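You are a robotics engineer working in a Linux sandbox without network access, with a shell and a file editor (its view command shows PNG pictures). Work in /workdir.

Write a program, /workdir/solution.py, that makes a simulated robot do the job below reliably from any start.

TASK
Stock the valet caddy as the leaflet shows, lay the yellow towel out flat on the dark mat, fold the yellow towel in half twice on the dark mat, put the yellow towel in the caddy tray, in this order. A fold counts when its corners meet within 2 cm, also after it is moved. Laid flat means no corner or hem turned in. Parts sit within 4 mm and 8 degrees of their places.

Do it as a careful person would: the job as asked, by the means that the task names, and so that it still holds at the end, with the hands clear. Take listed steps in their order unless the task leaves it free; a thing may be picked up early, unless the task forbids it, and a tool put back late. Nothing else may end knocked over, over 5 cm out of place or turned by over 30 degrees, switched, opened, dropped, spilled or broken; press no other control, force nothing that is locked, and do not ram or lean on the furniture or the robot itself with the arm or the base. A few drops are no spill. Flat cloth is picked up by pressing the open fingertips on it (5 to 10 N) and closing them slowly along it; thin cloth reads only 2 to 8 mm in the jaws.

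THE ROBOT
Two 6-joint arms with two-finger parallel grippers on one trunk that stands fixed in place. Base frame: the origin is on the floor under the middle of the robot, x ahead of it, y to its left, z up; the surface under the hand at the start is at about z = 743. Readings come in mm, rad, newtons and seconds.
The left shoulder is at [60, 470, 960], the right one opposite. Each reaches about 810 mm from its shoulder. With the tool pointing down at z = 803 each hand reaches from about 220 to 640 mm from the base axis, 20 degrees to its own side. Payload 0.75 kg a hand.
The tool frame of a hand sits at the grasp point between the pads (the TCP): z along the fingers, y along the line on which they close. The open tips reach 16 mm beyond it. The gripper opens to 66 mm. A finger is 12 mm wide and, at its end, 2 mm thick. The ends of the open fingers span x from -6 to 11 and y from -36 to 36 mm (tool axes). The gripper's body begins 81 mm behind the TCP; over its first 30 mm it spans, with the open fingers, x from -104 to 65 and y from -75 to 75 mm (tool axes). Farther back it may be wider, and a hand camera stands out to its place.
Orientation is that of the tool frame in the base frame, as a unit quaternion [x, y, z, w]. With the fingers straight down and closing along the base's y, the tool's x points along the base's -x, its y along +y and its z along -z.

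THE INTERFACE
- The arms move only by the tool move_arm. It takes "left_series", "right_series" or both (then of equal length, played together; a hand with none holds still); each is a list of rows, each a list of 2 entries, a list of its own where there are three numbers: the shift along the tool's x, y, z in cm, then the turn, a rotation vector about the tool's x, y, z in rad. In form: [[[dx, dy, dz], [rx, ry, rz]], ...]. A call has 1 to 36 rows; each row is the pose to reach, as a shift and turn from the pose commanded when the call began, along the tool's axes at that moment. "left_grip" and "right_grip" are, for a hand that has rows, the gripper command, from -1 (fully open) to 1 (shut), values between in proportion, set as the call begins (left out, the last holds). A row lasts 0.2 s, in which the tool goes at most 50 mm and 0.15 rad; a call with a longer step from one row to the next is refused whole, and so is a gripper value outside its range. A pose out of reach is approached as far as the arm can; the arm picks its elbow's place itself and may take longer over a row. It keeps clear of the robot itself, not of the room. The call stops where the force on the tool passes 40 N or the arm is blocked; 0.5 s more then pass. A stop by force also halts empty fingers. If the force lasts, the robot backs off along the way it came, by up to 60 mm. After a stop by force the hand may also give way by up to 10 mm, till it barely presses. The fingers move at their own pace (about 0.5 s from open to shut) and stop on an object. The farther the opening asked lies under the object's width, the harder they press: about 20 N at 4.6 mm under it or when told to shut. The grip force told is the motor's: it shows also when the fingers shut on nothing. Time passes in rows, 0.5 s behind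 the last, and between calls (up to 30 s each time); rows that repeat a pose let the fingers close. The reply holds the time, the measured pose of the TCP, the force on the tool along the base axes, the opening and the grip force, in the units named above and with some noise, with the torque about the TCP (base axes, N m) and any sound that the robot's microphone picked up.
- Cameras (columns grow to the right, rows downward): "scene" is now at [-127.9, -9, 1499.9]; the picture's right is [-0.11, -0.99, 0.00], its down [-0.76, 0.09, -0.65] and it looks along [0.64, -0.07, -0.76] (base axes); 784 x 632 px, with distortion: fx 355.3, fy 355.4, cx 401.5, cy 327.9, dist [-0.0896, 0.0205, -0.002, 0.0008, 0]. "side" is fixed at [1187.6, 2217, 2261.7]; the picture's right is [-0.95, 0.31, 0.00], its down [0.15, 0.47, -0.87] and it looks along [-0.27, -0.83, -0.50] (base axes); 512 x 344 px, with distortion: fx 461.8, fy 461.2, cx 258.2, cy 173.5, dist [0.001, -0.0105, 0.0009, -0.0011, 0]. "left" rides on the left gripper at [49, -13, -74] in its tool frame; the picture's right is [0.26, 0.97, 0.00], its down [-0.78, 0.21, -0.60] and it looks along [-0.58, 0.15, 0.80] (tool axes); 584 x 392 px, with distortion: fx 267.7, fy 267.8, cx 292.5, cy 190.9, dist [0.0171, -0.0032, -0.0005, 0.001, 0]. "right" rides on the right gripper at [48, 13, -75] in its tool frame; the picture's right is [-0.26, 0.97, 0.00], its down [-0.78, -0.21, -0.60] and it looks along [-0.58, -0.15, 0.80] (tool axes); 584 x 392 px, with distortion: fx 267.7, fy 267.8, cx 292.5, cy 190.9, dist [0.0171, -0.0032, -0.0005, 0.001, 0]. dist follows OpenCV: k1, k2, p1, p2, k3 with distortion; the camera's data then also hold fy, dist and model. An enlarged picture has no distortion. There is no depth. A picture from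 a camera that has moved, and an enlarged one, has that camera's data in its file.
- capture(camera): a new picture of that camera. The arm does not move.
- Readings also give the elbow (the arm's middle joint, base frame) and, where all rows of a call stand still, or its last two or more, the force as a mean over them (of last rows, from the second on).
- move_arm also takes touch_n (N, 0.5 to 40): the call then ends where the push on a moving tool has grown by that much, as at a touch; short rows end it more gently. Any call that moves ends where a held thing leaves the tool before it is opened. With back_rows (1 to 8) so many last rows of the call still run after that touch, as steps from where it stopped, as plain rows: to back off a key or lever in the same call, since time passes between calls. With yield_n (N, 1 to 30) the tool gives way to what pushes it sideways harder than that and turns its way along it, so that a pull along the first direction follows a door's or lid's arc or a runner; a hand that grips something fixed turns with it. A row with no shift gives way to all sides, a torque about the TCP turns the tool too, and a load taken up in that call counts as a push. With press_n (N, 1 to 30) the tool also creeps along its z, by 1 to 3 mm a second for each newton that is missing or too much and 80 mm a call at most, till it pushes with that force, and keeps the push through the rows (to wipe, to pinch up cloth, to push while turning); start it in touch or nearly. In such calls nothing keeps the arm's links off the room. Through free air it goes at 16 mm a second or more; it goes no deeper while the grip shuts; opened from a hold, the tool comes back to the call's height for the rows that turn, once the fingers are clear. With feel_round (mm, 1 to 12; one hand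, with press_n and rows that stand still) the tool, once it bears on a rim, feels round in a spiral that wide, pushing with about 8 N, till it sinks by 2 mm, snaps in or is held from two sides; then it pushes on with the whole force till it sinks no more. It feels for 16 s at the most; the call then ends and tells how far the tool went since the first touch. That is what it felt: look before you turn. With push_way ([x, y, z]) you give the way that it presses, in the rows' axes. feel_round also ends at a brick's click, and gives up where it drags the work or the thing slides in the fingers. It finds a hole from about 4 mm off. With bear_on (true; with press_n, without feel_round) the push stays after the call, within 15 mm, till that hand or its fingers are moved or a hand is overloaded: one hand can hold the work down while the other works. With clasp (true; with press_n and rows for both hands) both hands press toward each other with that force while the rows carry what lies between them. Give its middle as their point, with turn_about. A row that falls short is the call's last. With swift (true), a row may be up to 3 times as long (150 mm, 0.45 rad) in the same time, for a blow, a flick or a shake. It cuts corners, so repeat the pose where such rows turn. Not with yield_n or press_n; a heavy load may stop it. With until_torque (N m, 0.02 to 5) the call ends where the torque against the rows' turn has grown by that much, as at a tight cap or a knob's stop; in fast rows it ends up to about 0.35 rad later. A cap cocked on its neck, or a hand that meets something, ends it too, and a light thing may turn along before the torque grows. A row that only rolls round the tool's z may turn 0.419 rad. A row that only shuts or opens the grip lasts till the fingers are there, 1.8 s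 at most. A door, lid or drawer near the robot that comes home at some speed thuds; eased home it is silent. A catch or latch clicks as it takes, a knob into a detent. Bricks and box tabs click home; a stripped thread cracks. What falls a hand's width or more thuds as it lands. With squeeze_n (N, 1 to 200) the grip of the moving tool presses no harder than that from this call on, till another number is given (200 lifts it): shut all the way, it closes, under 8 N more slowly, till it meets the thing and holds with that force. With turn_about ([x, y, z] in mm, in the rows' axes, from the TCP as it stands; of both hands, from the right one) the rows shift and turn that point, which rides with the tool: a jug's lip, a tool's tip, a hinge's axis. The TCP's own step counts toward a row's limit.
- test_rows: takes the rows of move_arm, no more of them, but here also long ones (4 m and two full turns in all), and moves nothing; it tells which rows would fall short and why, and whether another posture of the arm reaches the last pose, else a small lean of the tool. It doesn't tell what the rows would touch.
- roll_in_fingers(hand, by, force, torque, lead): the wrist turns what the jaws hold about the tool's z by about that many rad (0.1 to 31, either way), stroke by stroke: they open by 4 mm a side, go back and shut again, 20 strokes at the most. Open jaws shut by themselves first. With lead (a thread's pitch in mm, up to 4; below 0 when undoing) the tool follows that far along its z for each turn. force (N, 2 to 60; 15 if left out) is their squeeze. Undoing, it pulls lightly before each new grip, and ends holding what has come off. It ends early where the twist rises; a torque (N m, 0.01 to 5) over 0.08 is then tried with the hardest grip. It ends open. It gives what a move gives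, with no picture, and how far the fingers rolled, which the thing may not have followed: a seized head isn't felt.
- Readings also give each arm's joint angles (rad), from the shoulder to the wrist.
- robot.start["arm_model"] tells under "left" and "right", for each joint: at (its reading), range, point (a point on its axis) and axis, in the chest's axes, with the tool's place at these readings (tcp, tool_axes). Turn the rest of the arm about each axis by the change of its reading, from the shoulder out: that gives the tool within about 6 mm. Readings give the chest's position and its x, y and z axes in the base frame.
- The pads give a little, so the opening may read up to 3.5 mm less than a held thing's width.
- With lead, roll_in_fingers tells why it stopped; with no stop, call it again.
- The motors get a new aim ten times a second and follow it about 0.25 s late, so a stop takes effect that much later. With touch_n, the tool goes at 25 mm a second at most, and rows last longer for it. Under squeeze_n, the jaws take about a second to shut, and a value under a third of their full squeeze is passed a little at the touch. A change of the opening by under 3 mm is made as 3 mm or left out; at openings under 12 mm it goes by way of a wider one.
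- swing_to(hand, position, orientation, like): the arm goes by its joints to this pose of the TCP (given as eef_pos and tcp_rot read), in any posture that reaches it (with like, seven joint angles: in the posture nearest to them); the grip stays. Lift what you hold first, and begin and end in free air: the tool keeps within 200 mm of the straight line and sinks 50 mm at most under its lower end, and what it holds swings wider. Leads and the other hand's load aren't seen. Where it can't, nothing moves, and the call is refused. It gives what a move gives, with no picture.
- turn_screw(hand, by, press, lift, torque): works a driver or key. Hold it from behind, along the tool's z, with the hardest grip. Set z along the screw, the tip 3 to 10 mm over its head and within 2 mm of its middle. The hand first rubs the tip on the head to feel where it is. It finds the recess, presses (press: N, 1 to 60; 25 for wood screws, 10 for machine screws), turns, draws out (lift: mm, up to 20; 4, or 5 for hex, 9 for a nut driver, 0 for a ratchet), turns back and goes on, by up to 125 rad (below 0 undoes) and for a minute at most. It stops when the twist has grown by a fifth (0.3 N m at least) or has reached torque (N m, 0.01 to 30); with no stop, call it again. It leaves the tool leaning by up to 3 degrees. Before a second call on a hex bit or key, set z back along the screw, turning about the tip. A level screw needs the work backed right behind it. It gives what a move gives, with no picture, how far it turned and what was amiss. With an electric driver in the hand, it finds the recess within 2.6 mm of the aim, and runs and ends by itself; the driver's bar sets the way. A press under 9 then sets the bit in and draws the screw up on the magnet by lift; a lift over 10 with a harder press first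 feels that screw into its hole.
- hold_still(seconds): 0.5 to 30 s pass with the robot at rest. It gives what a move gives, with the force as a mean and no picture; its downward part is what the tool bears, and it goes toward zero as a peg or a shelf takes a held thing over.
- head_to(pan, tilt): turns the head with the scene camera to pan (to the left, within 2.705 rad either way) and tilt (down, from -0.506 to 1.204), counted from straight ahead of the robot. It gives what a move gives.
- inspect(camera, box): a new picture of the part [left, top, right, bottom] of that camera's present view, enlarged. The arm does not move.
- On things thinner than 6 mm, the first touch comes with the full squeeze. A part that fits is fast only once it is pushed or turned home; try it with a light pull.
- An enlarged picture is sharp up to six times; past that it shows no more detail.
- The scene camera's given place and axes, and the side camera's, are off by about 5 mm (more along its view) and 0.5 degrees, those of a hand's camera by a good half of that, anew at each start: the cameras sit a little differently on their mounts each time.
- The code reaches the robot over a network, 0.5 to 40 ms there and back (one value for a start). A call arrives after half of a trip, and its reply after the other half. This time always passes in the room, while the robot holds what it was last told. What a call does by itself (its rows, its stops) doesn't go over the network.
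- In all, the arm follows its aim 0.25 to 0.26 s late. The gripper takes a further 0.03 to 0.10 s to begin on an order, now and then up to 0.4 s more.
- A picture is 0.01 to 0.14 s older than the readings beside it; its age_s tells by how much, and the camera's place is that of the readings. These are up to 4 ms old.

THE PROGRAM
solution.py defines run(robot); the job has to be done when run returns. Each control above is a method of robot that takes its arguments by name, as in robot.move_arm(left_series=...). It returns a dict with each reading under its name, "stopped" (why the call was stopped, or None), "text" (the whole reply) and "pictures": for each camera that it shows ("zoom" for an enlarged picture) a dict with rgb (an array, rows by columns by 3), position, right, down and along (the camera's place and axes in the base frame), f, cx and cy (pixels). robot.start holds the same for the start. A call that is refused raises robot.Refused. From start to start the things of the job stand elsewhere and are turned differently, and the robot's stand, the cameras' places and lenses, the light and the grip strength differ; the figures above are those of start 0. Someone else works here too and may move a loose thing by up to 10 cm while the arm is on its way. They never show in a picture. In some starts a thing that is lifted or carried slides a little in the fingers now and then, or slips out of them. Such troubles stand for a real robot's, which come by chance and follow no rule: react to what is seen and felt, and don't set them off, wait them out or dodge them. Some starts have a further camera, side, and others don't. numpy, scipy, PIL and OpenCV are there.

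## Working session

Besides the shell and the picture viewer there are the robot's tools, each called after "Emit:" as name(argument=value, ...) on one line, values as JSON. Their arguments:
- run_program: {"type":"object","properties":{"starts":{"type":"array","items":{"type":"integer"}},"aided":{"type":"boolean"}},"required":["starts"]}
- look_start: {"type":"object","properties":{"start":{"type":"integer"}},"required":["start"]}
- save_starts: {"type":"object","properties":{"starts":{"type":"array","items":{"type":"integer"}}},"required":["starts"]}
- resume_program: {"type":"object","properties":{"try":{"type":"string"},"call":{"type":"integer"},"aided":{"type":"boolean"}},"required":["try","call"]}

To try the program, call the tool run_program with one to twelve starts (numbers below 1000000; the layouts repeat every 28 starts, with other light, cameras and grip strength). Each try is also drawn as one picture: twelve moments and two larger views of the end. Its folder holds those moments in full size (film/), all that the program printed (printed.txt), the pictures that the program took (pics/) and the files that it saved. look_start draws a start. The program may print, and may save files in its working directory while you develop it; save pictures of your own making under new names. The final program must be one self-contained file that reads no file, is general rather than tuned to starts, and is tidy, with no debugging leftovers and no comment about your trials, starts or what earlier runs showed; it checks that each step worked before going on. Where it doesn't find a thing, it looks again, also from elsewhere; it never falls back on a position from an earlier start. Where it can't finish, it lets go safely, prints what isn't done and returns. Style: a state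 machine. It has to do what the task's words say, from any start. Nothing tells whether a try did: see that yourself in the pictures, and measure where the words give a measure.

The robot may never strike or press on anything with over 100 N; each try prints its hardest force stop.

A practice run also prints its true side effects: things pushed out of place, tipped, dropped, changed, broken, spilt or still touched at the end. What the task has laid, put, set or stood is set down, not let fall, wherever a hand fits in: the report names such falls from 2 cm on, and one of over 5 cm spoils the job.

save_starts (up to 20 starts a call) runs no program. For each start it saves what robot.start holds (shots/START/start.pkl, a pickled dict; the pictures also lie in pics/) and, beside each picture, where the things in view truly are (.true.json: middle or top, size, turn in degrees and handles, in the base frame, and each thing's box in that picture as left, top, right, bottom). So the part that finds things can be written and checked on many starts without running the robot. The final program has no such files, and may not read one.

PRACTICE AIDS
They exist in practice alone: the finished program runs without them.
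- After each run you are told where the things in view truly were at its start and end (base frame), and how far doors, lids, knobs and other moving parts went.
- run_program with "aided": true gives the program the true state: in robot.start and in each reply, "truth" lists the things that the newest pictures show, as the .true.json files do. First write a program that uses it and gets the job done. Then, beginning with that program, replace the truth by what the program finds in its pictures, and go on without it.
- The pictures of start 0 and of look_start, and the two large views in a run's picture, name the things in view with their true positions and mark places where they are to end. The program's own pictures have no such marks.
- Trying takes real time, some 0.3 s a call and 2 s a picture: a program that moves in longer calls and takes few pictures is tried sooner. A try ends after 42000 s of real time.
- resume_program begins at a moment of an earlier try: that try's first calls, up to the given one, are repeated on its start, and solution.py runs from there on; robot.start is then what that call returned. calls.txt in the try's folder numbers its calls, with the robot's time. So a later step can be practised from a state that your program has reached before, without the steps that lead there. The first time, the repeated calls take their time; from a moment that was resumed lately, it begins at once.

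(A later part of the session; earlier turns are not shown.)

```bash
cd /workdir; cat src/60_towel.py src/80_stock.py
```

```text
# ---------------------------------------------------------------- seeing the towel

SIDE = 314.0
FRINGE = 3.0        # the towel's outline shows this far beyond its hems
WHOLE, HALF = SIDE + 2 * FRINGE, SIDE / 2 + 2 * FRINGE
CLOTH_Z = MAT_Z + 1.5
FAR_LEFT, NEAR_LEFT, NEAR_RIGHT, FAR_RIGHT = range(4)


@dataclass
class Corner:
    """A point of the towel's outline, the ways of its two edges, how far these run straight,
    and how little it looks like a single square corner lying flat."""
    point: np.ndarray
    ways: np.ndarray
    runs: np.ndarray
    flaw: float

    @property
    def inward(self):
        return unit(self.ways.sum(0))


def fit_line(points):
    """A point on the line through some points, and its way from the first to the last."""
    middle = points.mean(0)
    way = np.linalg.svd(points - middle, full_matrices=False)[2][0]
    return middle, way * np.sign(way @ (points[-1] - points[0]))


def crossing(first, second):
    (a, u), (b, v) = first, second
    return a + u * ((b - a) @ across(v)) / (u @ across(v) + 1e-9)


class Outline:
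    """The towel from above, pieced together from views, on a grid of 1 mm around a point."""

    def __init__(self, views, around, reach=420):
        self.views = views
        self.low = np.round(around[:2]) - reach
        grid = at(plan_grid(self.low, self.low + 2 * reach, 1.0), CLOTH_Z)
        total, weights = np.zeros(grid.shape[:2] + (2,)), np.zeros(grid.shape[:2])
        for view in views:
            rays = grid - view.origin
            steep = -unit(rays)[..., 2]
            weight = view.sees(grid) * (steep > 0.6) * (400 * steep / length(rays)) ** 6
            layers = np.dstack([likeness(view.rgb, "yellow"), view.rgb[..., 0] / towel_red(view)])
            total += weight[..., None] * view.sample(layers, grid)
            weights += weight
        yellow, self.shade = np.moveaxis(total / (weights[..., None] + 1e-9), -1, 0)
        self.seen = weights > 0
        labels, count = ndimage.label(grown(shrunk(blurred(yellow, 1.0) > 0.5, 2), 4))
        sizes = np.bincount(labels.ravel(), minlength=2)[1:]
        self.mask = ndimage.binary_fill_holes((labels == sizes.argmax() + 1) & (blurred(yellow, 1.0) > 0.5))
        self.area = float(self.mask.sum())
        self.border = np.zeros((0, 2))
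        if self.area > 4000:
            contours = cv2.findContours(self.mask.astype(np.uint8), cv2.RETR_EXTERNAL, cv2.CHAIN_APPROX_NONE)[0]
            points = ndimage.gaussian_filter1d(max(contours, key=len)[:, 0, ::-1].astype(float), 1.5, axis=0, mode="wrap")
            run = np.r_[0, np.cumsum(length(np.diff(points, axis=0)))]
            self.border = self.low + np.stack([np.interp(np.arange(run[-1]), run, c) for c in points.T], -1)

    def value(self, image, points):
        return pick(image, (np.asarray(points)[..., :2] - self.low)[..., ::-1])

    @property
    def middle(self):
        return self.low + np.argwhere(self.mask).mean(0)

    def box(self):
        """The least rectangle around the outline: its frame, turned least, and its size."""
        middle, size, degrees = cv2.minAreaRect(self.border.astype(np.float32))
        quarters = round(degrees / 90)
        return Frame(np.array(middle), math.radians(degrees - 90 * quarters)), np.roll(size, quarters)

    def quad(self):
        """Where the lines of its four edges meet: far left, near left, near right, far right."""
        frame, size = self.box()
        local, lines = frame.local(self.border) / (size / 2), []
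        for axis, sign in ((0, 1), (1, 1), (0, -1), (1, -1)):
            edge = (sign * local[:, axis] > 0.6) & (np.abs(local[:, 1 - axis]) < 0.6)
            if edge.sum() < 20:
                raise Trouble("the towel has no four edges")
            lines.append(fit_line(self.border[edge][np.argsort(local[edge, 1 - axis])]))
        return np.array([crossing(lines[i], lines[(i + 1) % 4]) for i in range(4)])

    def sides(self):
        """The lengths of its left, near, right and far edge."""
        corners = self.quad()
        return length(np.roll(corners, -1, 0) - corners)

    def raggedness(self):
        """How far the outline and the lines of its four edges part at the most."""
        corners = self.quad()
        gaps = length(np.linspace(corners, np.roll(corners, 1, 0), 160).reshape(-1, 1, 2) - self.border)
        return float(max(gaps.min(1).max(), gaps.min(0).max()))

    def hem(self, first, second):
        """Two of its corners, measured each by itself, and the way from the edge between them inward."""
        quad = self.quad()
        along = unit(quad[second] - quad[first])
        inward = across(along) * np.sign((quad.mean(0) - quad[first]) @ across(along))
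        corners = [self.corner_near(quad[first], [inward, along]), self.corner_near(quad[second], [inward, -along])]
        if any(corner is None for corner in corners):
            raise Trouble("a corner of the towel is not to be seen")
        return corners, inward

    def measures(self, sides, under, over, ragged):
        """Whether it is four-sided, with its sides so little under and over some lengths."""
        try:
            excess = self.sides() - sides
        except Trouble:
            return False
        trace('measures', self.quad().mean(0), self.box()[0].yaw, excess, 'rag', self.raggedness(), 'area', self.area / SIDE ** 2)  # dev
        return excess.min() > -under and excess.max() < over and self.raggedness() < ragged

    def cut_off(self):
        """The points of the border beyond which nothing was seen."""
        return self.border[self.value(grown(~self.seen, 6), self.border) > 0.5]

    def edge_points(self):
        """The points of the border at which the towel was seen to end."""
        return self.border[self.value(grown(~self.seen, 4), self.border) < 0.5]

    def corner_near(self, guess, ways):
        """The corner near a guess from which two edges run along these ways; None if it is not seen."""
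        ways = np.array(ways)
        local = (self.edge_points() - guess) @ ways.T
        local = local[length(local) < 100]
        if len(local) < 30:
            return None
        offsets = local - local[local.sum(1).argmin()]
        edges = [(along > 8) & (along < 45) & (out < along) for out, along in (offsets.T, offsets.T[::-1])]
        if min(edge.sum() for edge in edges) < 6:
            return None
        return guess + [np.median(local[edge, axis]) for axis, edge in enumerate(edges)] @ ways

    def corners(self):
        """The outline's points, the most like a flat corner first."""
        border = self.border
        before, after = (unit(np.roll(border, k, 0) - border) for k in (22, -22))
        sharp = (before * after).sum(1) - 2 * (self.value(self.mask, border + 8 * unit(before + after)) < 0.5)
        peaks = np.nonzero((sharp == ndimage.maximum_filter1d(sharp, 41, mode="wrap")) & (sharp > -0.7))[0]
        creases = length(np.dstack(np.gradient(blurred(self.shade, 1.5)))) * shrunk(self.mask, 6)
        found = []
        for peak in peaks:
            arms = [border[(peak + sign * np.arange(5, int(SIDE) + 20)) % len(border)] for sign in (1, -1)]
            lines = [fit_line(arm[:35]) for arm in arms]
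            ways = np.array([way for _, way in lines])
            point = crossing(*lines)
            blunt = length(point - border[peak])
            if blunt > 25:
                point = border[peak]
            sector = point + np.linspace(0, 45, 23)[:, None, None] * unit(np.linspace(*ways, 15))
            crease = np.percentile(self.value(creases, sector), 95)
            unseen = self.value(grown(~self.seen, 6), sector).max()
            parts = [abs(ways[0] @ ways[1]) / 0.25, max(blunt - 2.5, 0) / 3, crease / 0.012, 9 * unseen]
            found.append(Corner(point, ways, np.array([straight_run(point, arm) for arm in arms]), float(length(parts))))
            found[-1].parts = parts  # dev
        return sorted(found, key=lambda corner: corner.flaw)

    def hems(self):
        """Each edge that runs a whole side's length from corner to corner: its flaw, its corners
        from left to right as seen from outside, and the way from it inward."""
        for first, second in itertools.permutations(self.corners(), 2):
            along = unit(second.point - first.point)
            inward, short = across(along), abs(length(second.point - first.point) - WHOLE)
            if short < 50 and min(first.inward @ unit(inward + along), second.inward @ unit(inward - along)) > 0.85:
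                bulge = length(np.linspace(first.point, second.point, 60)[:, None] - self.border).min(1).max()
                yield first.flaw + second.flaw + (short + bulge) / 8, (first.point, second.point), inward

    def is_flat(self):
        """Whether the whole towel shows, with no corner or hem turned in."""
        return (self.measures(WHOLE, 20, 10, 12.5) and self.area > 0.995 * SIDE ** 2
                and sum(flaw < 6 for flaw, _, _ in self.hems()) == 4)


def straight_run(start, points):
    """How far a row of points keeps to a straight line from its start."""
    for count in range(len(points), 10, -5):
        offsets = points[:count] - start
        if np.abs(offsets @ across(unit(offsets[-1]))).max() < 2 + 0.03 * count:
            return float(length(offsets[-1]))
    return 0.0


def towel_red(view):
    """The red of the towel where it is well lit."""
    reds = view.rgb[..., 0][likeness(view.rgb, "yellow") > 0.5]
    return float(np.percentile(reds, 70)) if len(reds) > 50 else 200.0


def glance(rig, arm, target):
    """The towel's outline near a point, as one hand sees it from two sides."""
    views = []
    places = arm.viewpoints(at(target, CLOTH_Z), 330, HOVER_Z + 20)
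    for place in [place for place in places if hands_apart(place, rig.other(arm).place) > 40][:2]:
        rig.travel(arm, place, height=HOVER_Z + 40, opening=FULL_OPENING, pause=2)
        views.append(rig.look(arm))
    keep('scan', views, around=target)  # dev
    outline = Outline(views, target)
    if len(outline.border) == 0:
        raise Trouble("the towel is not where it was laid")
    return outline


def peer(rig, arm, corner, outward, slant):
    """An enlarged view of a corner from outside, in which the edges of its layers show."""
    target, azimuth = at(corner - 20 * outward, CLOTH_Z), arm.azimuth(corner)
    for roll, lean in itertools.product((0.0, 0.6, -0.6, 1.2, -1.2), slant - np.array([0.0, 0.15, 0.3, 0.45])):
        yaw = azimuth + wrap(bearing(-outward) + roll - azimuth)
        place = arm.aimed(target, 240, yaw, -lean * outward - 0.33 * heading(yaw))
        if arm.reaches(place) and clearance(place, FULL_OPENING, arm.obstacles) > 15:
            rig.travel(arm, place, height=HOVER_Z, opening=FULL_OPENING, pause=2)
            return rig.enlarge(arm, rig.look(arm), at(target[:2] + 60 * heading(np.arange(6)), CLOTH_Z))
    raise Trouble("a corner of the towel is not to be seen")


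def scan(rig, arms, around, distance=430.0):
    """Looks down on the towel near a point till its whole outline has been seen."""
    views, target, used = [], np.array(around[:2], float), Counter()
    for _ in range(6):
        arm = min(arms, key=lambda arm: length(target - arm.shoulder[:2]))
        places = arm.viewpoints(at(target, CLOTH_Z), distance, HOVER_Z + 40)
        if not places:
            break
        if rig.other(arm) in arms:
            rig.rest(rig.other(arm))
        key = tuple(np.round(target / 80))
        rig.travel(arm, places[used[key] % len(places)], height=HOVER_Z + 40, opening=FULL_OPENING, pause=2)
        used[key] += 1
        views.append(rig.look(arm))
        outline = Outline(views, around)
        gaps = outline.cut_off()
        if len(gaps) == 0:
            keep('scan', views, around=around)  # dev
            return outline
        farthest = gaps[length(gaps - outline.middle).argmax()]
        target = gaps[length(gaps - farthest) < 120].mean(0)
    keep('scan', views, around=around)  # dev
    raise Trouble("the towel is not to be seen whole")


# ---------------------------------------------------------------- the job

class State(Enum):
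    CALIBRATE = auto()
    READ_LEAFLET = auto()
    FIND_CADDY = auto()
    FIND_PARTS = auto()
    NEXT_PART = auto()
    HAND_OVER = auto()
    SEAT_PART = auto()
    CHECK_STOCK = auto()
    FIND_TOWEL = auto()
    DRAW_OUT = auto()
    DOUBLE = auto()
    TAKE_SECOND = auto()
    OPEN_OUT = auto()
    SPREAD = auto()
    FOLD_ONCE = auto()
    TURN_TOWEL = auto()
    FOLD_AGAIN = auto()
    STOW = auto()
    CHECK_TRAY = auto()
    DONE = auto()


class Stocking:
    """The states that find the bench's things and stock the caddy."""

    def __init__(self, robot):
        self.rig = Rig(robot)
        self.first_views = [View(picture) for name, picture in robot.start["pictures"].items() if name != "side"]
        self.failures = Counter()
        self.mat = self.caddy = self.layout = self.part = None
        self.feet = {}          # where the parts stand that are not yet in the caddy
        self.seated = []

    def standing(self, but=None):
        loose = [(part.shape, foot) for part, foot in self.feet.items() if part is not but]
        return loose + [(part.shape, self.seat_of(part)) for part in self.seated]

    def seat_of(self, part):
        return at(self.caddy.world(self.layout[part]), HOLE_Z)

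    def level_at(self, xy):
        return MAT_Z if np.all(np.abs(self.mat.local(xy)) < MAT_HALF) else BENCH_Z

    def looks(self, arm, targets, distance, turn=0):
        """Views down on some points; each further turn takes them from another side."""
        views = []
        for target in targets:
            places = arm.viewpoints(target, distance, HOVER_Z + 40)
            if places:
                self.rig.travel(arm, places[turn % len(places)], height=HOVER_Z + 40,
                                opening=FULL_OPENING, pause=2)
                views.append(self.rig.look(arm))
        return views

    def calibrate(self):
        rig, turn = self.rig, self.failures[State.CALIBRATE]
        mat = self.mat or rough_mat(self.first_views)
        middle = mat.origin if mat else rig.left.shoulder[:2] * [1, 0] + [400.0, 0.0]
        for arm in rig.arms:
            rig.rest(arm)
        shots = [shot for arm in rig.arms for shot in survey(rig, arm, middle, 1 - 0.06 * turn)]
        self.mat = rough_mat([view for _, view in shots])
        if self.mat is None:
            raise Trouble("the mat is not to be seen")
        self.mat, misfit = calibrate(rig, self.mat, shots)
        trace('cal', self.mat.origin, self.mat.yaw * 1000, misfit)  # dev
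        keep('cal', dict(mat=self.mat, L=(rig.left.offsets, rig.left.mount), R=(rig.right.offsets, rig.right.mount)))  # dev
        if misfit > 0.6:
            raise Trouble("the pictures of the mat do not agree")
        for arm in rig.arms:
            balance_white(arm, self.mat, [view for own, view in shots if own is arm])
        return State.READ_LEAFLET

    def read_leaflet(self):
        rig, arm, turn = self.rig, self.rig.right, self.failures[State.READ_LEAFLET]
        for sideways in (-200, -80, -320, 40, 160):
            target = at(self.mat.world([MAT_HALF[0] + 90, sideways - 30 * turn]), 850.0 - 20 * turn)
            place = arm.aimed(target, 400, 0.0, np.array([0.7 - 0.1 * turn, 0.0]))
            if not arm.reaches(place):
                continue
            rig.go({arm: place}, opening=FULL_OPENING, pause=2)
            view = rig.look(arm)
            keep('leaf', view)  # dev
            for corners in caddy_drawings(view)[:3]:
                close = rig.enlarge(arm, view, view.origin + 400 * view.sight(corners) @ view.axes.T, 8)
                keep('leafz', close)  # dev
                for outline in caddy_drawings(close)[:2]:
                    self.layout = read_drawing(close, outline)
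                    if self.layout:
                        trace('leaflet', sideways, [self.layout[part][0] for part in PARTS])  # dev
                        return State.FIND_CADDY
        raise Trouble("the leaflet could not be read")

    def refined_caddy(self, view, caddy):
        for part in self.seated:
            view = without(view, part.shape, at(caddy.world(self.layout[part]), HOLE_Z))
        return measure_caddy(view, caddy, [self.layout[part] for part in self.seated])

    def locate_caddy(self, turn=0):
        arm, views = self.rig.right, []
        around = self.caddy.origin if self.caddy else self.mat.world([0.0, -2 * MAT_HALF[1]])
        for shift in ([0, 0], [0, -150], [120, 0], [-100, 0], [0, 150]):
            views += self.looks(arm, [at(around + shift, BLOCK_Z)], 420, turn)
            caddy, sure = find_caddy(views, around - 250, around + 250)
            trace('caddy', sure, caddy and caddy.origin)  # dev
            if sure > 0.45:
                for view in self.looks(arm, [at(caddy.world(BLOCK.mean(0)), BLOCK_Z)], 330, turn):
                    views.append(view)
                    caddy = find_caddy([view], caddy.origin - 30, caddy.origin + 30)[0] or caddy
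                    caddy = self.refined_caddy(view, caddy)
                    if caddy:
                        self.caddy = caddy
                        return view
        raise Trouble("the caddy is not to be seen")

    def find_caddy(self):
        self.locate_caddy(self.failures[State.FIND_CADDY])
        self.rig.rest(self.rig.right)
        return State.FIND_PARTS

    def find_parts(self):
        rig, turn = self.rig, sum(self.failures.values())
        wanted = [part for part in PARTS if part not in self.seated]
        low, high = self.mat.origin + WORK_AREA
        views = []
        for arm, rows, least in ((rig.left, (480, 330), 0.45), (rig.left, (180, 40), 0.4),
                                 (rig.right, (-100, -350), 0.3)):
            rig.rest(rig.other(arm))
            spots = [[-130, rows[1]], [-130, rows[0]], [20, rows[0]], [20, rows[1]]]
            views += self.looks(arm, at(self.mat.world(spots), 800.0), 360, turn)
            found = find_parts(views, wanted, low, high)
            keep('items', views)  # dev
            trace('parts', *[(part.colour, xy, sure) for part, (xy, sure) in found.items()])  # dev
            self.feet = {part: at(xy, self.level_at(xy)) for part, (xy, sure) in found.items() if sure > least}
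            if len(self.feet) == len(wanted) and (turn == 0 or arm is rig.right):
                return State.NEXT_PART
        raise Trouble("not all parts are to be seen")

    def next_part(self):
        if not self.feet:
            return State.CHECK_STOCK
        middle = self.handover_spot()
        self.part = min(self.feet, key=lambda part: (part.shape is STICK, self.layout[part][0] != 0,
                                                     length(self.feet[part] - middle)))
        near = length(self.feet[self.part][:2] - self.rig.right.shoulder[:2]) < 570
        return State.SEAT_PART if near else State.HAND_OVER

    def handover_spot(self, part=None):
        """A free spot on the mat, as near to both shoulders as may be."""
        spots = self.mat.world(plan_grid(30 - MAT_HALF, MAT_HALF - 29, 10.0).reshape(-1, 2))
        cost = np.max([length(spots - arm.shoulder[:2]) for arm in self.rig.arms], 0)
        cost += 2 * np.maximum(DECK_X + 125 - spots[:, 0], 0)
        for _, foot in self.standing(but=part) if part else []:
            cost += 3 * np.maximum(90 - length(spots - foot[:2]), 0)
        return at(spots[cost.argmin()], MAT_Z)

    def hand_over(self):
        rig, part = self.rig, self.part
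        standing = self.standing(but=part)
        rig.rest(rig.right)
        pick_up(rig, rig.left, part, self.feet[part], grips(part), standing)
        self.feet[part] = set_down(rig, rig.left, self.handover_spot(part), standing)
        return State.SEAT_PART

    def seat_part(self):
        rig, arm, part = self.rig, self.rig.right, self.part
        rig.rest(rig.left)
        standing = self.standing(but=part)
        load = best_grip(rig, arm, grips(part), self.seat_of(part), standing)[0]
        pick_up(rig, arm, part, self.feet[part], [load], standing)
        yaw = best_grip(rig, arm, [arm.load], self.seat_of(part), standing)[1].yaw
        peek = 7 * heading(yaw)     # so that the hole shows beside the held part
        carry(rig, arm, at(self.seat_of(part)[:2] + peek, BLOCK_Z + 30), yaw, standing)
        for attempt in range(3):
            view = check_load(rig, arm, play=3.0 if attempt else 1.2)
            view = without(view, part.shape, arm.place.world(arm.load.foot))
            caddy = self.refined_caddy(view, self.caddy)
            if caddy is None:
                raise Trouble("the caddy is not where it was")
            trace('  caddy moved', caddy.origin - self.caddy.origin, (caddy.yaw - self.caddy.yaw) * 1000)  # dev
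            self.caddy = caddy
            nudge = 1.5 * (attempt > 0) * heading(2.4 * (attempt + 2 * self.failures[State.SEAT_PART]))
            if sink_into(rig, arm, self.seat_of(part)[:2] + nudge, yaw):
                release(rig, arm)
                report(part)  # dev
                del self.feet[part]
                self.seated.append(part)
                return State.NEXT_PART if self.in_its_hole(rig.look(arm), part) else State.CHECK_STOCK
            rig.go({arm: [arm.load.place(at(self.seat_of(part)[:2] + shift, BLOCK_Z + 25), yaw)
                          for shift in (0.0, peek)]}, speed=50, pause=2)
        raise Trouble(f"the {part.name} does not go into its hole")

    def in_its_hole(self, view, part):
        seat = self.seat_of(part)
        sure = find_parts([view], [part], seat[:2] - 6, seat[:2] + 6, HOLE_Z)[part][1]
        trace('  seated', part.colour, sure)  # dev
        return sure > 0.35

    def check_stock(self):
        """Looks at the caddy, and again from other sides at each part that does not show in its hole."""
        arm = self.rig.right
        view = self.locate_caddy(self.failures[State.CHECK_STOCK])
        keep('stock', view, caddy=self.caddy)  # dev
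        missing = []
        for part in self.seated:
            top = self.seat_of(part) + part.shape.height * UP
            closer = (other for turn in range(4) for other in self.looks(arm, [top], 240, turn))
            if not any(self.in_its_hole(seen, part) for seen in itertools.chain([view], closer)):
                missing.append(part)
        self.rig.rest(arm)
        self.seated = [part for part in self.seated if part not in missing]
        if missing:
            raise Trouble(f"the {missing[0].name} does not stand in its hole")
        return State.FIND_TOWEL if len(self.seated) == len(PARTS) else State.FIND_PARTS

    def let_go(self):
        """Stands a held part on the mat and raises both hands."""
        for arm in self.rig.arms:
            arm.load = arm.load and felt_load(arm)
            if arm.load:
                self.feet[self.part] = set_down(self.rig, arm, self.handover_spot(self.part),
                                                self.standing(but=self.part))
```

```bash
cd /workdir; diff src_047/70_cloth.py src/70_cloth.py; sed -n '/def find_towel/,/def corner_pinch/p;/def open_out/,/def fold(/p' src_047/90_towel_job.py; cat exp/full.py; cat dev/hooks.py; cat dev/x.sh dev/l.sh dev/b.sh
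```

```text
7a8
> STACK_GRASP, STACK_INSET = 36.0, 66.0       # the like for the four hems of the folded towel
8a10
> DIPS = {1: 0.033, 2: 0.13, 4: 0.21}         # a hand's lean with one fingertip on so many layers
53a56,64
> def hover(rig, places, opening):
>     """Brings the hands over their places."""
>     if not all(places.values()):
>         raise Trouble("the towel is out of reach")
>     rig.go({arm: [arm.within_reach(stop) for stop in (arm.place.at_height(max(arm.place.point[2], HOVER_Z)),
>                                                       place.at_height(HOVER_Z), place.shifted(55 * UP))]
>             for arm, place in places.items()}, opening=opening, pause=1)
> 
> 
56,59c67,69
<     if place is None:
<         raise Trouble(f"the {arm.name} hand does not reach the towel")
<     rig.travel(arm, arm.within_reach(place.shifted(55 * UP)), height=HOVER_Z, opening=opening, pause=1)
<     rig.go({arm: place.shifted(32 * UP)}, speed=60, pause=2)
---
>     if place is None or length(arm.place.tip[:2] - place.tip[:2]) > 25:
>         hover(rig, {arm: place}, opening)
>     rig.go({arm: place.shifted(32 * UP)}, speed=60, opening=opening, pause=2)
75,77c85,86
< def has_cloth(arm, layers=1):
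<     """Whether a loop of so many layers is between the fingers."""
<     return arm.width > 2.3 * layers - 1.4
---
> def has_cloth(arm):
>     return 0.9 < arm.width < 24
91c100
<                        dip=(layers - 0.5) * LAYER / (grasp + 1))
---
>                        dip=DIPS[layers])
143c152
< def unpinch(rig, outwards):
---
> def unpinch(rig, outwards, drag=STILL):
145c154,155
<     outward; then opens the pressing fingers, which draws the pinched loops flat again."""
---
>     outward; then opens the pressing fingers, which draws the pinched loops flat again, and
>     drags the slack out of the cloth behind them."""
149,150c159,160
<         spot = here.tip[:2] - 12 * way
<         place = pinch_place(arm, spot, across(heading(here.yaw)), CLOTH_Z + 6, here.yaw)
---
>         spot = here.tip[:2] - 0.65 * (here.tip[2] - CLOTH_Z) * way
>         place = pinch_place(arm, spot, across(heading(here.yaw)), CLOTH_Z + 6, here.yaw, stroke=45 * way + drag)
157a168,171
>     if drag.any():
>         towel('undragged')  # dev
>         rig.press({arm: drag for arm in outwards}, PRESS, rows=7)
>         trace('  dragged', *[arm.place.tip for arm in outwards])  # dev
180,181c194,196
< def hoist(rig, inward, goal, turn, tilts=None):
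<     """Lifts a hem that both hands hold till the towel hangs free, and turns it on the way to a point."""
---
> def hoist(rig, inward, goal, turn):
>     """Lifts a hem that both hands hold till the towel hangs free, and turns it on the way to
>     a point; returns how far apart the hands are."""
184c199
<     lead(rig, abreast(rig, [lifted], width, heading(way)), tilts=tilts, speed=110)
---
>     lead(rig, abreast(rig, [lifted], width, heading(way)), speed=110)
186,188c201,203
<     ways = heading(way + shares * wrap(math.pi / 2 - way))
<     lead(rig, abreast(rig, lifted + shares[:, None] * (goal - lifted), width, ways),
<          {arm: arm.place.yaw + turn for arm in rig.arms}, tilts, speed=100, pause=3)
---
>     lead(rig, abreast(rig, lifted + shares[:, None] * (goal - lifted), width, heading(way + shares * turn)),
>          {arm: arm.place.yaw + turn for arm in rig.arms}, speed=100, pause=3)
>     return width
    def find_towel(self):
        """Looks at the towel and decides what it needs next."""
        for arm in self.rig.arms:
            arm.obstacles = self.standing()
        outline = self.seek_towel()
        towel('scan')  # dev
        if abs(outline.box()[0].yaw) > 0.5 or not outline.measures(WHOLE, 90, 25, 90):
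            return State.DRAW_OUT
        if self.on_mat(outline) and length(outline.middle - self.on_mat_near(EASY_REACH)) < 40:
            if self.spreads and not self.smoothed: return State.SMOOTH  # dev
            if outline.measures(WHOLE, 14, 10, 10) and (self.spreads >= 2 or VARIANT(self) % 2):
                return State.FOLD_ONCE
            if self.spreads >= 2 and outline.measures(WHOLE, 30, 15, 30): return State.FOLD_ONCE  # dev
        return State.SPREAD if self.spreads < 3 and self.best_hem() else State.DRAW_OUT

    def corner_pinch(self, arm, corner, inward, along, turn, laid_yaw):
    def open_out(self):
        """Lifts the towel by the two corners and lays it out where both hands reach its far hem."""
        rig, middle = self.rig, self.free_near(EASY_REACH)
        track = laying(middle - (SIDE / 2 - 54) * AHEAD, -AHEAD, SIDE - 60, 60.0, 22.0)
        top, width = track[0, 2], min(span(rig), SIDE - 2 * HEM_INSET - 20)
        way = unit((rig.left.place.tip - rig.right.place.tip)[:2])
        self.left_at, self.spreads, self.smoothed = middle, 0, False
        lead(rig, abreast(rig, [at(between_hands(rig) + 60 * AHEAD, top)], width, way))
        lead(rig, abreast(rig, [at(middle, top)], width), self.turns)
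        width = stretch(rig, SIDE - HEM_INSET)
        lead(rig, abreast(rig, track[:1], width), pause=4)
        towel('hang2')  # dev
        lead(rig, abreast(rig, track[1:], width), speed=110)
        towel('laid2'); trace('span', span(rig), width)  # dev
        unpinch(rig, {arm: -AHEAD + 0.2 * arm.side * LEFTWARD for arm in rig.arms})
        return State.FIND_TOWEL

    def scoop_places(self, holds, layers):
        """For each hand its corner and the place at which to scoop the hem up, and the way inward."""
        corners, inward = self.towel.hem(*(hold.corner for hold in holds.values()))
        plan = {}
        for (arm, hold), corner, other in zip(holds.items(), corners, corners[::-1]):
            held = corner + (FRINGE + HEM_GRASP) * inward + HEM_INSET * unit(other - corner)
            plan[arm] = corner, scoop_place(arm, held, inward, self.level_at(held), layers, hold.yaw, hold.tilt)
        return plan, inward

    def take_hem(self, holds, layers):
        """Scoops a hem up near its corners. Returns the way from it into the towel, and how far
        each hand holds it from its corner, along that way and to the left of it."""
        rig, offsets = self.rig, {}
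        for arm in rig.arms:
            rig.rest(arm)
        for arm, hold in holds.items():
            for deeper in (0.0, 0.5, 1.0):
                plan, inward = self.scoop_places(holds, layers + deeper)
                corner, place = plan[arm]
                offsets[arm] = Frame(corner, bearing(inward)).local(scoop(rig, arm, place, inward))
                if has_cloth(arm, layers if hold.corner in (NEAR_LEFT, NEAR_RIGHT) else 1):
                    break
                let_lie(rig, {arm: -inward})
            else:
                raise Trouble("the fingers did not catch the towel's hem")
        return inward, offsets

    def best_hem(self):
        """The holds for the near or the far hem, whichever lies better; None if neither will do."""
        options = []
        for numbers, side in (((NEAR_LEFT, NEAR_RIGHT), 1), ((FAR_LEFT, FAR_RIGHT), 3)):
            holds = {arm: Hold(number, -arm.side * math.pi / 2) for arm, number in zip(self.rig.arms, numbers)}
            flaw = self.towel.raggedness(numbers, SIDE / 2) + abs(self.towel.sides()[side] - WHOLE) / 2
            flaw += 10 * (side == 1 and self.spreads == 0)      # this one has just been pinched
            trace('hem', side, flaw)  # dev
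            with suppress(Trouble):
                if flaw < 35 and all(place for _, place in self.scoop_places(holds, 1)[0].values()):
                    options.append((flaw + 20 * (side == 3 and self.mat_is_far), holds))
        return min(options, key=lambda option: option[0])[1] if options else None

    def spread(self):
        """Lifts the towel by its better hem and lays it out flat on the mat."""
        rig = self.rig
        inward, _ = self.take_hem(self.best_hem(), 1)
        way = -np.sign(inward[0]) * AHEAD
        middle = (self.free_near if way[0] > 0 and self.mat_is_far else self.on_mat_near)(EASY_REACH)
        track = laying(middle + (SIDE / 2 - HEM_GRASP) * way, way, SIDE - HEM_GRASP, 50.0, 10.0)
        track[:, 0] = track[:, 0].clip(DECK_X + 35, 640)
        self.left_at, self.spreads, self.smoothed = middle, self.spreads + 1, False
        self.way = way  # dev
        hoist(rig, inward, at([EASY_REACH[0], middle[1]], track[0, 2]), wrap(bearing(-way) - bearing(inward)))
        width = stretch(rig, SIDE - HEM_INSET)
        lead(rig, abreast(rig, track[:1], width), pause=4)
        towel('hang3'); trace('span', span(rig), width); scene(self.mat, 'p_hang', 900., (200, 220, 150))  # dev
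        lead(rig, abreast(rig, track[1:], width), speed=110)
        towel('laid3'); trace('tips', *[arm.place.tip for arm in rig.arms], *[arm.place.lean for arm in rig.arms])  # dev
        let_lie(rig, {arm: way for arm in rig.arms})
        return State.FIND_TOWEL

    def smooth_corners(self, numbers, layers):
        """Strokes some of the corners of the towel's outline flat."""
        corners = self.towel.quad()
        for corner in corners[numbers]:
            outward = unit(np.sign(corner - corners.mean(0)))
            arm = self.rig.left if outward[1] > 0 else self.rig.right
            self.rig.rest(self.rig.other(arm))
            closeup(self.rig, arm, at(corner - 25 * outward, CLOTH_Z), 'rough')  # dev
            smooth(self.rig, arm, corner, outward, MAT_Z + layers * LAYER)
            closeup(self.rig, arm, at(corner - 25 * outward, CLOTH_Z), 'smooth')  # dev

    def smooth(self):
        self.smoothed = True
        self.smooth_corners([FAR_LEFT, FAR_RIGHT] if self.way[0] > 0 else [NEAR_LEFT, NEAR_RIGHT], 1)
        return State.FIND_TOWEL

    def fold(self, holds, layers, y):
def VARIANT(job): return (int(abs(job.rig.left.offsets[0]) * 1e7) + 5 * getattr(job, 'cycle', 0)) % 120
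BUDGET = 3500
def run_job(job, state):
    job.cycle = 0
    while True:
        try:
            if state is State.DONE: job.cycle += 1; state = State.FIND_TOWEL
            if _time.time() - Dev.cur.t0 > BUDGET - 900 * (state is State.DRAW_OUT) and state.value < State.FOLD_AGAIN.value: return
            trace('==', state.name)
            if job.caddy: save_job(job)
            state = getattr(job, state.name.lower())()
        except Exception as trouble:
            trace('TROUBLE' if isinstance(trouble, Trouble) else 'CRASH', trouble if isinstance(trouble, Trouble) else _tb.format_exc()[-700:].replace('\n', ' '))
            job.failures[state] += 1
            if sum(job.failures.values()) > 20: return
            try: job.let_go()
            except Trouble as t: trace('TROUBLE letting go', t); job.rig.stay(job.rig.arms, 3, opening=40.)
            if state.value >= State.FOLD_ONCE.value: job.cycle += 1
            if state.value >= State.FIND_TOWEL.value or job.failures[State.FIND_PARTS] >= 2:
                state = State.FIND_TOWEL; job.feet = {}
            elif state in (State.HAND_OVER, State.SEAT_PART, State.CHECK_STOCK):
                state = State.FIND_CADDY
def main(robot): run_job(Job(robot),State.CALIBRATE)
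run=guarded(main)
# ---- development hooks
import pickle as _pickle, time as _time, os as _os, traceback as _tb
class Dev:
    cur=None; first=0
    def __init__(s,robot):
        s._r=robot; s.start=robot.start; s.Refused=robot.Refused; s.n=0; s.t=robot.start.get('time',0); s.t0=_time.time()
        s.f=open('log.txt','w'); s.T={}; s.calls=open('calls.pkl','wb'); Dev.cur=s; s._note('start',{},robot.start); s.k=0; s.pics=[]
        _os.makedirs('dbg',exist_ok=True)
    def _note(s,name,kw,r):
        for t in r.get('truth') or []: s.T[t['name']]=t
        s.t=r.get('time',s.t)
        _pickle.dump((s.n,name,kw,{k:v for k,v in r.items() if k!='pictures'}),s.calls); s.calls.flush()
    def __getattr__(s,name):
        def call(**kw):
            s.n+=1; r=getattr(s._r,name)(**kw); s._note(name,kw,r)
            extra=[l for l in r['text'].split('\n') if any(w in l for w in ('stopped','reach','sound','heard','left the','slip','thud','click')) and 'as much as was asked' not in l]
            if extra and name!='test_rows': trace('   !',name,' | '.join(extra)[:260])
            return r
        return call
def _fmt(a):
    if isinstance(a,np.ndarray): return str(np.round(a.astype(float),1 if np.abs(a).max(initial=0)>5 else 2).tolist()).replace(' ','')
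    if isinstance(a,(float,np.floating)): return '%.2f'%a
    if isinstance(a,(list,tuple)): return '['+','.join(_fmt(x) for x in a)+']'
    return str(a)
def trace(*a):
    s=Dev.cur; print(f'[{s.n+Dev.first} {s.t:.0f}s {_time.time()-s.t0:.0f}r]',*[_fmt(x) for x in a],file=s.f,flush=True)
def keep(tag,obj=None,**kw):
    """saves views (as png + pickle) or other objects"""
    s=Dev.cur; s.k+=1; base=f'dbg/{s.k:03d}_{tag}'
    def pack(o):
        if isinstance(o,View):
            d=dict(o.__dict__); d['rgb']=cv2.imencode('.png',o.rgb)[1]; d['free']=cv2.imencode('.png',o.free.astype(np.uint8))[1]
            return ('View',{k:v for k,v in d.items() if k in('rgb','free','origin','axes','lens','distortion','size','joints','eye')})
        if isinstance(o,(Frame,Place)): return (type(o).__name__,dict(o.__dict__))
        if isinstance(o,Arm): return o.name
        if isinstance(o,(list,tuple)): return [pack(x) for x in o]
        if isinstance(o,dict): return {pack(k):pack(x) for k,x in o.items()}
        return o
    _pickle.dump(dict(obj=pack(obj),truth=dict(s.T),n=s.n,**pack(kw)),open(base+'.pkl','wb'))
def refresh_truth():
    s=Dev.cur; s.capture(camera='scene'); return s.T
def snap(tag,c,h):
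    """scene zoom for my own eyes"""
    s=Dev.cur; v=View(s.start['pictures']['scene']) if 'scene' in s.start['pictures'] else getattr(s,'_sv',None) if '_sv' in s.__dict__ else None
    if v is None: v=s._sv=View(s.capture(camera='scene')['pictures']['scene'])
    P=np.array([[c[0]+a*h[0],c[1]+b*h[1],c[2]+e*h[2]] for a in (-1,1) for b in (-1,1) for e in (-1,1)])
    uv=v.project(P); lo=np.maximum(uv.min(0),0); hi=np.minimum(uv.max(0),[783,631])
    z=View(s.inspect(camera='scene',box=[int(lo[0]),int(lo[1]),int(hi[0]),int(hi[1])])['pictures']['zoom']); keep(tag,z); return z
def guarded(fn):
    def run(robot):
        d=Dev(robot)
        try: fn(d)
        except Exception: trace('CRASH',_tb.format_exc()[-900:]); print('CRASH',_tb.format_exc()[-200:])
        trace('end')
    return run
def report(part):
    if not Dev.cur.T: return
    T=refresh_truth(); t=T['valet caddy']; F=Frame(np.array(t['centre'][:2]),math.radians(t['yaw']))
    trace('RESULT',part.colour,F.local(T[part.name]['centre']),T[part.name]['centre'][2],T[part.name]['tilt'],t['centre'])
def towel(tag=''):
    T=refresh_truth(); t=T['yellow towel']; c=np.array(t['own_corners'])
    trace('TOWEL',tag,c,'open',t['lies_open'],'top',t['top_z'],{k:v for k,v in t.items() if k not in('name','centre','corners','top_z','own_corners','lies_open','box')})
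    return c
def save_job(job,name='job'):
    rig=job.rig
    d=dict(start={k:v for k,v in Dev.cur.start.items() if k!='pictures'},arms=[dict(offsets=a.offsets,mount=a.mount,lag=a.lag,gains=a.gains) for a in rig.arms],
           mat=(job.mat.origin,job.mat.yaw),caddy=(job.caddy.origin,job.caddy.yaw) if job.caddy else None,n=Dev.cur.n,first=Dev.first)
    _pickle.dump(d,open(name+'.pkl','wb')); trace('SAVED',name)
def scene(mat,tag,z=800.,h=(260,330,80)): return snap(tag,at(mat.origin+[0,40],z),h)
def jaws(rig,arm,tag='jaws'):
    if not Dev.jaws: return
    u,w=(292+(35 if arm.name=='left' else -35)*0,150)
    z=rig._true_view(arm,Dev.cur.inspect(camera=arm.name,box=[u-110,w-100,u+110,w+120])['pictures']['zoom']); keep(tag,z)
Dev.jaws=True
def fold_dist(c):
    d=length(c[:,None]-c[None]); return np.round(d[np.triu_indices(4,1)])
def closeup(rig,arm,p,tag='close',half=45):
    try:
        pl=arm.viewpoints(p,260,HOVER_Z-20)[0]; rig.travel(arm,pl,height=HOVER_Z,opening=FULL_OPENING,pause=2)
    except (Trouble,IndexError) as t: trace('no closeup',t); return
    v=rig.look(arm); P=np.array(p)+half*np.array([[1,1,0],[1,-1,0],[-1,1,0],[-1,-1,0],[0,0,.6]]); keep(tag,rig.enlarge(arm,v,P),p=p)
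#!/bin/bash
# x.sh RUN CALL exp : builds a resumed experiment
cd /workdir/dev; python3 mkres.py $1:$2; cd ..; dev/b.sh res x $3; date
#!/bin/bash
# l.sh [pattern] : the newest run's log
d=$(ls -d /workdir/runs/* | tail -1); basename $d; grep -E "${1:-TOWEL|ERR|DRAG|more|CRASH|TROUBLE|!|Error|scooped|FOLD|TRAY|] end}" $d/log.txt | sed -E 's/^\[([0-9]+) [0-9]+s ([0-9]+)r\]/\1 \2r/; s/\.0([],])/\1/g; s/ \{\}$//' | cut -c1-${2:-170}
#!/bin/bash
# b.sh exp1 exp2 ... : concatenates experiments and builds
cd /workdir; rm -f /tmp/exp.py; for f in "$@"; do cat exp/$f.py >> /tmp/exp.py; done; python3 dev/build.py /tmp/exp.py
```

```bash
cd /workdir; cat dev/edit.py; cat exp/x.py; cat exp/x4.py; cat exp/x7.py; sed -n '/def raggedness/,/def hem(/p' src_047/60_towel.py
```

```text
def sub(path,*pairs):
    s=open(path).read()
    for a,b in pairs:
        assert s.count(a)==1,(path,a,s.count(a))
        s=s.replace(a,b)
    open(path,'w').write(s)
def between(path,first,last,text):
    s=open(path).read(); a=s.index(first); b=s.index(last,a) if last else len(s)
    open(path,'w').write(s[:a]+text+s[b:])
def begin(robot):
    job=resumed(robot,Job); T=refresh_truth()
    job.layout={p:job.caddy.local(T[p.name]['centre']) for p in PARTS}; job.seated=list(PARTS)
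    for a in job.rig.arms: a.obstacles=job.standing()
    job.left_at=np.array(T['yellow towel']['centre'][:2]); job.towel=True; job.cycle=0
    return job,job.rig,*job.rig.arms
def VARIANT(job): return 0
def corners_now(tag=''): return towel(tag)
def peek(rig,arm,corner,outward,slant=0.6,tag='peer'):
    try:
        v=peer(rig,arm,corner[:2],outward,slant); refresh_truth(); keep(tag,v,p=corner[:2],outward=outward)
    except Trouble as t: trace('no peek',t)
def drag_spot(rig,arm,spot,shift,level,force=PRESS,way=None):
    way=unit(shift) if way is None else way
    place=pinch_place(arm,spot,way,level,arm.azimuth(spot),stroke=shift)
    press_down(rig,arm,place,0.0); a=arm.place.tip
    rig.press({arm:shift},force,rows=3+int(length(shift)/8)); trace('DRAG',spot,shift,'landed',a,'went',arm.place.tip-a)
    rest=shift-(arm.place.tip-a)[:2]
    if length(rest)>2: rig.press({arm:rest},force,rows=3); trace('   more',arm.place.tip-a)
    lift_off(rig,[arm])
def scoop2(rig,arm,held,inward,layers,yaw,grasp=HEM_GRASP,step=None,tilt=0.):
    step=1.65*layers-0.9 if step is None else step
    middle = held - (grasp + SCOOP_OPENING - HEM_GRASP) / 2 * inward
    place=pinch_place(arm, middle, inward, MAT_Z + layers * LAYER / 2, yaw, tilt, held - middle, dip=step / (grasp + 6))
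    trace('place',place.yaw,place.lean)
    return scoop(rig,arm,place,inward,grasp)
def top_view(job,tag='end'):
    for a in job.rig.arms: job.rig.rest(a)
    c=towel(tag); trace('FOLD',fold_dist(c)); T=Dev.cur.T['yellow towel']; snap('p',at(np.array(T['centre']),750.),(120,120,20))
def put_tips(rig,goals,tries=2,speed=30,**kw):
    for _ in range(tries):
        rig.go({a:a.place.with_tip(g) for a,g in goals.items()},speed=speed,pause=2,**kw)
    trace('ERR tips',*[a.place.tip-g for a,g in goals.items()])
def release_pat(rig,ways,see=lambda t:None):
    arms=list(ways); base={a:a.place.tip for a in arms}
    rig.stay(arms,2,opening=16.); see('opened')
    put_tips(rig,{a:base[a]+at(8*ways[a],12.) for a in arms},1,opening=44.)
    put_tips(rig,{a:base[a]+at(31*ways[a],10.) for a in arms},1); see('over')
    put_tips(rig,{a:base[a]+at(38*ways[a],-2.) for a in arms},1)
    for a in arms: land(rig,a)
    see('patted')
    lift_off(rig,arms)
def take2(job,grasp,inset):
    rig,off=job.rig,{}
    corners,inward=job.towel.hem(NEAR_LEFT,NEAR_RIGHT)
    for arm in rig.arms: rig.rest(arm)
    for arm,corner,other in zip(rig.arms,corners,corners[::-1]):
        held=corner+(FRINGE+grasp)*inward+inset*unit(other-corner)
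        off[arm]=Frame(corner,bearing(inward)).local(scoop2(rig,arm,held,inward,1,arm.side*math.pi/2,grasp,step=0.95))
    return inward,off
def fold1(job,G,inset,height,see=lambda t:None,xf=470.,extra=0.):
    rig=job.rig; L,R=rig.arms
    inward,off=take2(job,G,inset); towel('held')
    F=Frame(between_hands(rig),bearing(inward)); side=across(inward); width=span(rig)-3
    end=F.world([(xf-26-F.origin[0])/inward[0],0]); k=(157-G)/131
    P=lambda d,h: at(end-d*inward,MAT_Z+h)
    lead(rig,abreast(rig,[at(F.origin+10*inward,MAT_Z+70*k),P(207,135*k)],width,side),speed=90,pause=2); see('pulled')
    lead(rig,abreast(rig,[P(130,130*k),P(130-55*k,105*k),P(130-90*k,75*k)],width,side),speed=90,pause=3)
    goals={}
    for a in rig.arms:
        guess=end+26*inward+a.side*160*side; v=rig.look(a)
        c=Outline([v],guess,200).corner_near(guess,[-inward,-a.side*side]); trace('ERR corner',a.name,guess,c,off[a])
        goals[a]=at(c+(extra-off[a][0])*inward+off[a][1]*side,MAT_Z+height)
    ex=length(goals[L]-goals[R])-width; goals={a:g-at(ex/2*a.side*side,0.) for a,g in goals.items()}
    lead(rig,{a:[g+at(-12*inward,28.),g+4*UP] for a,g in goals.items()},speed=70,pause=2)
    put_tips(rig,goals); see('placed')
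    return inward
def fold2(job,arm,inset,ylim,see=lambda t:None,extra=0.,height=14.,tilt=0.,G=26.):
    rig=job.rig; rig.rest(rig.other(arm))
    (A,o),inward=job.towel.hem(FAR_LEFT,NEAR_LEFT); side=across(inward)
    held=scoop2(rig,arm,A+(FRINGE+G)*inward-inset*side,inward,2,0.,G,tilt=tilt); off=Frame(A,bearing(inward)).local(held); see('held')
    end=held+(SIDE-52)*inward
    if end[1]<ylim: end=end+(ylim-end[1])/inward[1]*inward
    P=lambda d,h: at(end-d*inward,MAT_Z+h); T={arm:tilt}
    lead(rig,{arm:[at(held+10*inward,MAT_Z+70),P(200,135)]},tilts=T,speed=90,pause=2); see('pulled')
    lead(rig,{arm:[P(130,130),P(75,105),P(40,75)]},tilts=T,speed=90,pause=3); see('look')
    guess=end+26*inward+inset*side; v=rig.look(arm); keep('p',v)
    c=Outline([v],guess,200).corner_near(guess,[-inward,-side]); trace('ERR corner',guess,c,off)
    g=at(c+(extra-off[0])*inward+off[1]*side,MAT_Z+height)
    lead(rig,{arm:[g+at(-12*inward,28.),g+4*UP]},tilts=T,speed=70,pause=2)
    put_tips(rig,{arm:g}); see('placed'); jaws(rig,arm)
    return inward,c
def press_turn(rig,arm,shift,lean,rows,opening,force=PRESS,**kw):
    step=at(shift,0.)@arm.told_axes/10; turn=np.array([lean[1],-lean[0],0.])@arm.told_axes
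    sh=[min(1.,r/(rows-1)) for r in range(1,rows+1)]
    call={'press_n':force,arm.name+'_series':[[(s*step).tolist(),(s*turn).tolist()] for s in sh],'push_way':(-UP@arm.told_axes).tolist(),'turn_about':[0,0,TIP],**kw}
    return rig._call(call,[arm],opening)
def tips(arm,inward):
    y=arm.place.axes[:,1]; y=y*np.sign(y[:2]@inward); return arm.place.tip-arm.width/2*y, arm.place.tip+arm.width/2*y
def scoop3(rig,arm,held,inward,thick,yaw,widths,most=0.5,tilt=0.,squeeze=16):
    dips=[min(math.asin(min(thick/(w+2),1)),most) for w in widths]; half=[w/2*math.cos(d) for w,d in zip(widths,dips)]
    place=pinch_place(arm,held-half[0]*inward,inward,MAT_Z+thick/2,yaw,tilt,half[0]*inward,dip=dips[0]); trace('ERR place',place.yaw,place.lean)
    press_down(rig,arm,place,widths[0]); trace('ERR tips',*tips(arm,inward),arm.width)
    for k in range(1,len(widths)):
        press_turn(rig,arm,1.1*(half[k-1]-half[k])*inward,(dips[k]-dips[k-1])*inward,4,widths[k],squeeze_n=squeeze)
        trace('ERR tips',*tips(arm,inward),arm.width,arm.place.lean); jaws(rig,arm)
    rig.go({arm:arm.place.shifted(10*UP)},speed=50)
    return arm.place.tip[:2]
def stow_corner(job,corner,outward,depth,quarter,slide=25.,last=16.,squeeze=16):
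    rig=job.rig; R=rig.right; held=corner-depth*outward
    place=pinch_place(R,held,across(outward),MAT_Z+1,bearing(outward)); trace('ERR place',place.yaw,place.lean)
    press_down(rig,R,place,FULL_OPENING); trace('ERR tips',*tips(R,across(outward))); jaws(rig,R)
    rig.press({R:STILL},PRESS,rows=7,opening=0.,squeeze_n=squeeze); rig.go({R:R.place.shifted(10*UP)},speed=50); jaws(rig,R)
    trace('FOLD',fold_dist(towel('held')),R.width)
    way=heading(job.caddy.yaw+math.pi/4+quarter*math.pi/2); turn=wrap(bearing(way)-bearing(outward)); drop=222-depth
    end=job.caddy.world(TRAY_MIDDLE)+(113-depth)*way; track=laying(end,way,drop,slide,last); high=HOLE_Z+BOTTLE.height+drop+40
    lead(rig,{R:[at(held-20*outward,MAT_Z+.5*drop),at(held-.6*drop*outward,MAT_Z+drop),at(held-.6*drop*outward,high)]},speed=90)
    trace('FOLD',fold_dist(towel('hung')),R.width); snap('p',R.place.tip-90*UP,(90,110,110))
    lead(rig,{R:[at(track[0],high)]},{R:place.yaw+turn},speed=100); lead(rig,{R:track[:1]},pause=3); snap('p',R.place.tip-110*UP,(90,110,130))
    lead(rig,{R:track[1:]},speed=70); trace('FOLD',fold_dist(towel('in'))); jaws(rig,R)
    rig.stay([R],3,opening=50.); lift_off(rig,[R]); c=towel('tray'); trace('FOLD',fold_dist(c))
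    closeup(rig,R,c.mean(0),'p',50); job.towel=scan(rig,[R],job.caddy.world(TRAY_MIDDLE),300); keep('p',job.towel.views[-1]); rig.rest(R)
def rel(tag,yaw=0.):
    T=refresh_truth(); c=np.array(T['yellow towel']['own_corners']); F=Frame(c[:,:2].mean(0),yaw)
    trace('REL',tag,np.round(np.c_[F.local(c),c[:,2]-c[:,2].min()]),fold_dist(c).max(),T['yellow towel']['lies_open']); return c
def relay(job,numbers,grasp,slide,shift=0.,squeeze=16,tag=''):
    rig=job.rig; R=rig.right
    job.towel=scan(rig,[R],job.left_at,330); corners,inward=job.towel.hem(*numbers); rel('before',job.towel.box()[0].yaw)
    held=np.mean(corners,0)+(FRINGE+grasp)*inward+shift*unit(corners[1]-corners[0])
    place=scoop_place(R,held,inward,MAT_Z,4,R.azimuth(held),grasp=grasp)
    held=scoop(rig,R,place,inward,grasp); drop=SIDE/2-grasp
    lead(rig,{R:[at(held+20*inward,MAT_Z+.5*drop),at(held+.6*drop*inward,MAT_Z+drop),at(held+drop*inward,MAT_Z+drop+70)]},speed=90,pause=3)
    rel('hung',job.towel.box()[0].yaw); snap('p',R.place.tip-60*UP,(90,110,80))
    lead(rig,{R:laying(held,-inward,drop,slide,16.)},speed=70); let_lie(rig,{R:-inward})
    job.towel=scan(rig,[R],job.left_at,300); rel('after '+tag,job.towel.box()[0].yaw); v=job.towel.views[-1]
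    keep('p',rig.enlarge(R,v,at(job.towel.quad(),750.),10))
def let_lie(rig,outwards):
    base={a:a.place for a in outwards}
    for op,fw,up in ((14,9,1),(30,26,4)):
        rig.go({a:a.within_reach(base[a].shifted(at(fw*w,float(up)))) for a,w in outwards.items()},speed=40,opening=op,pause=1)
        towel('rel'); [jaws(rig,a) for a in list(outwards)[:1]]
    rig.go({a:a.within_reach(a.place.shifted(at(8*w,45.))) for a,w in outwards.items()},speed=60)
def main(robot):
    job,rig,L,R=begin(robot)
    job.seek_towel(); job.fold_again(); rig.rest(L)
    q=job.towel.quad(); c=q[job.stack]; out=unit(c-q.mean(0)); peek(rig,R,c,out,0.3)
    smooth(rig,R,c,out,MAT_Z+4*LAYER); trace('FOLD',fold_dist(towel('smoothed'))); peek(rig,R,c,out,0.3); rig.rest(R)
run=guarded(main)
def main(robot):
    job,rig,L,R=begin(robot)
    job.seek_towel(); towel('begin'); job.turn_towel(); keep('p',job.towel.views[-1])
run=guarded(main)
    def raggedness(self, numbers=(0, 1, 2, 3), within=math.inf):
        """How far the outline and the lines of its four edges part at the most, within some
        distance of some of its corners."""
        corners = self.quad()
        ideal = np.linspace(corners, np.roll(corners, 1, 0), 160).reshape(-1, 2)
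        gaps = length(ideal[:, None] - self.border)
        near = length(np.vstack([ideal, self.border])[:, None] - corners[list(numbers)]).min(1) < within
        return float(np.r_[gaps.min(1), gaps.min(0)][near].max())

    def hem(self, first, second):
```

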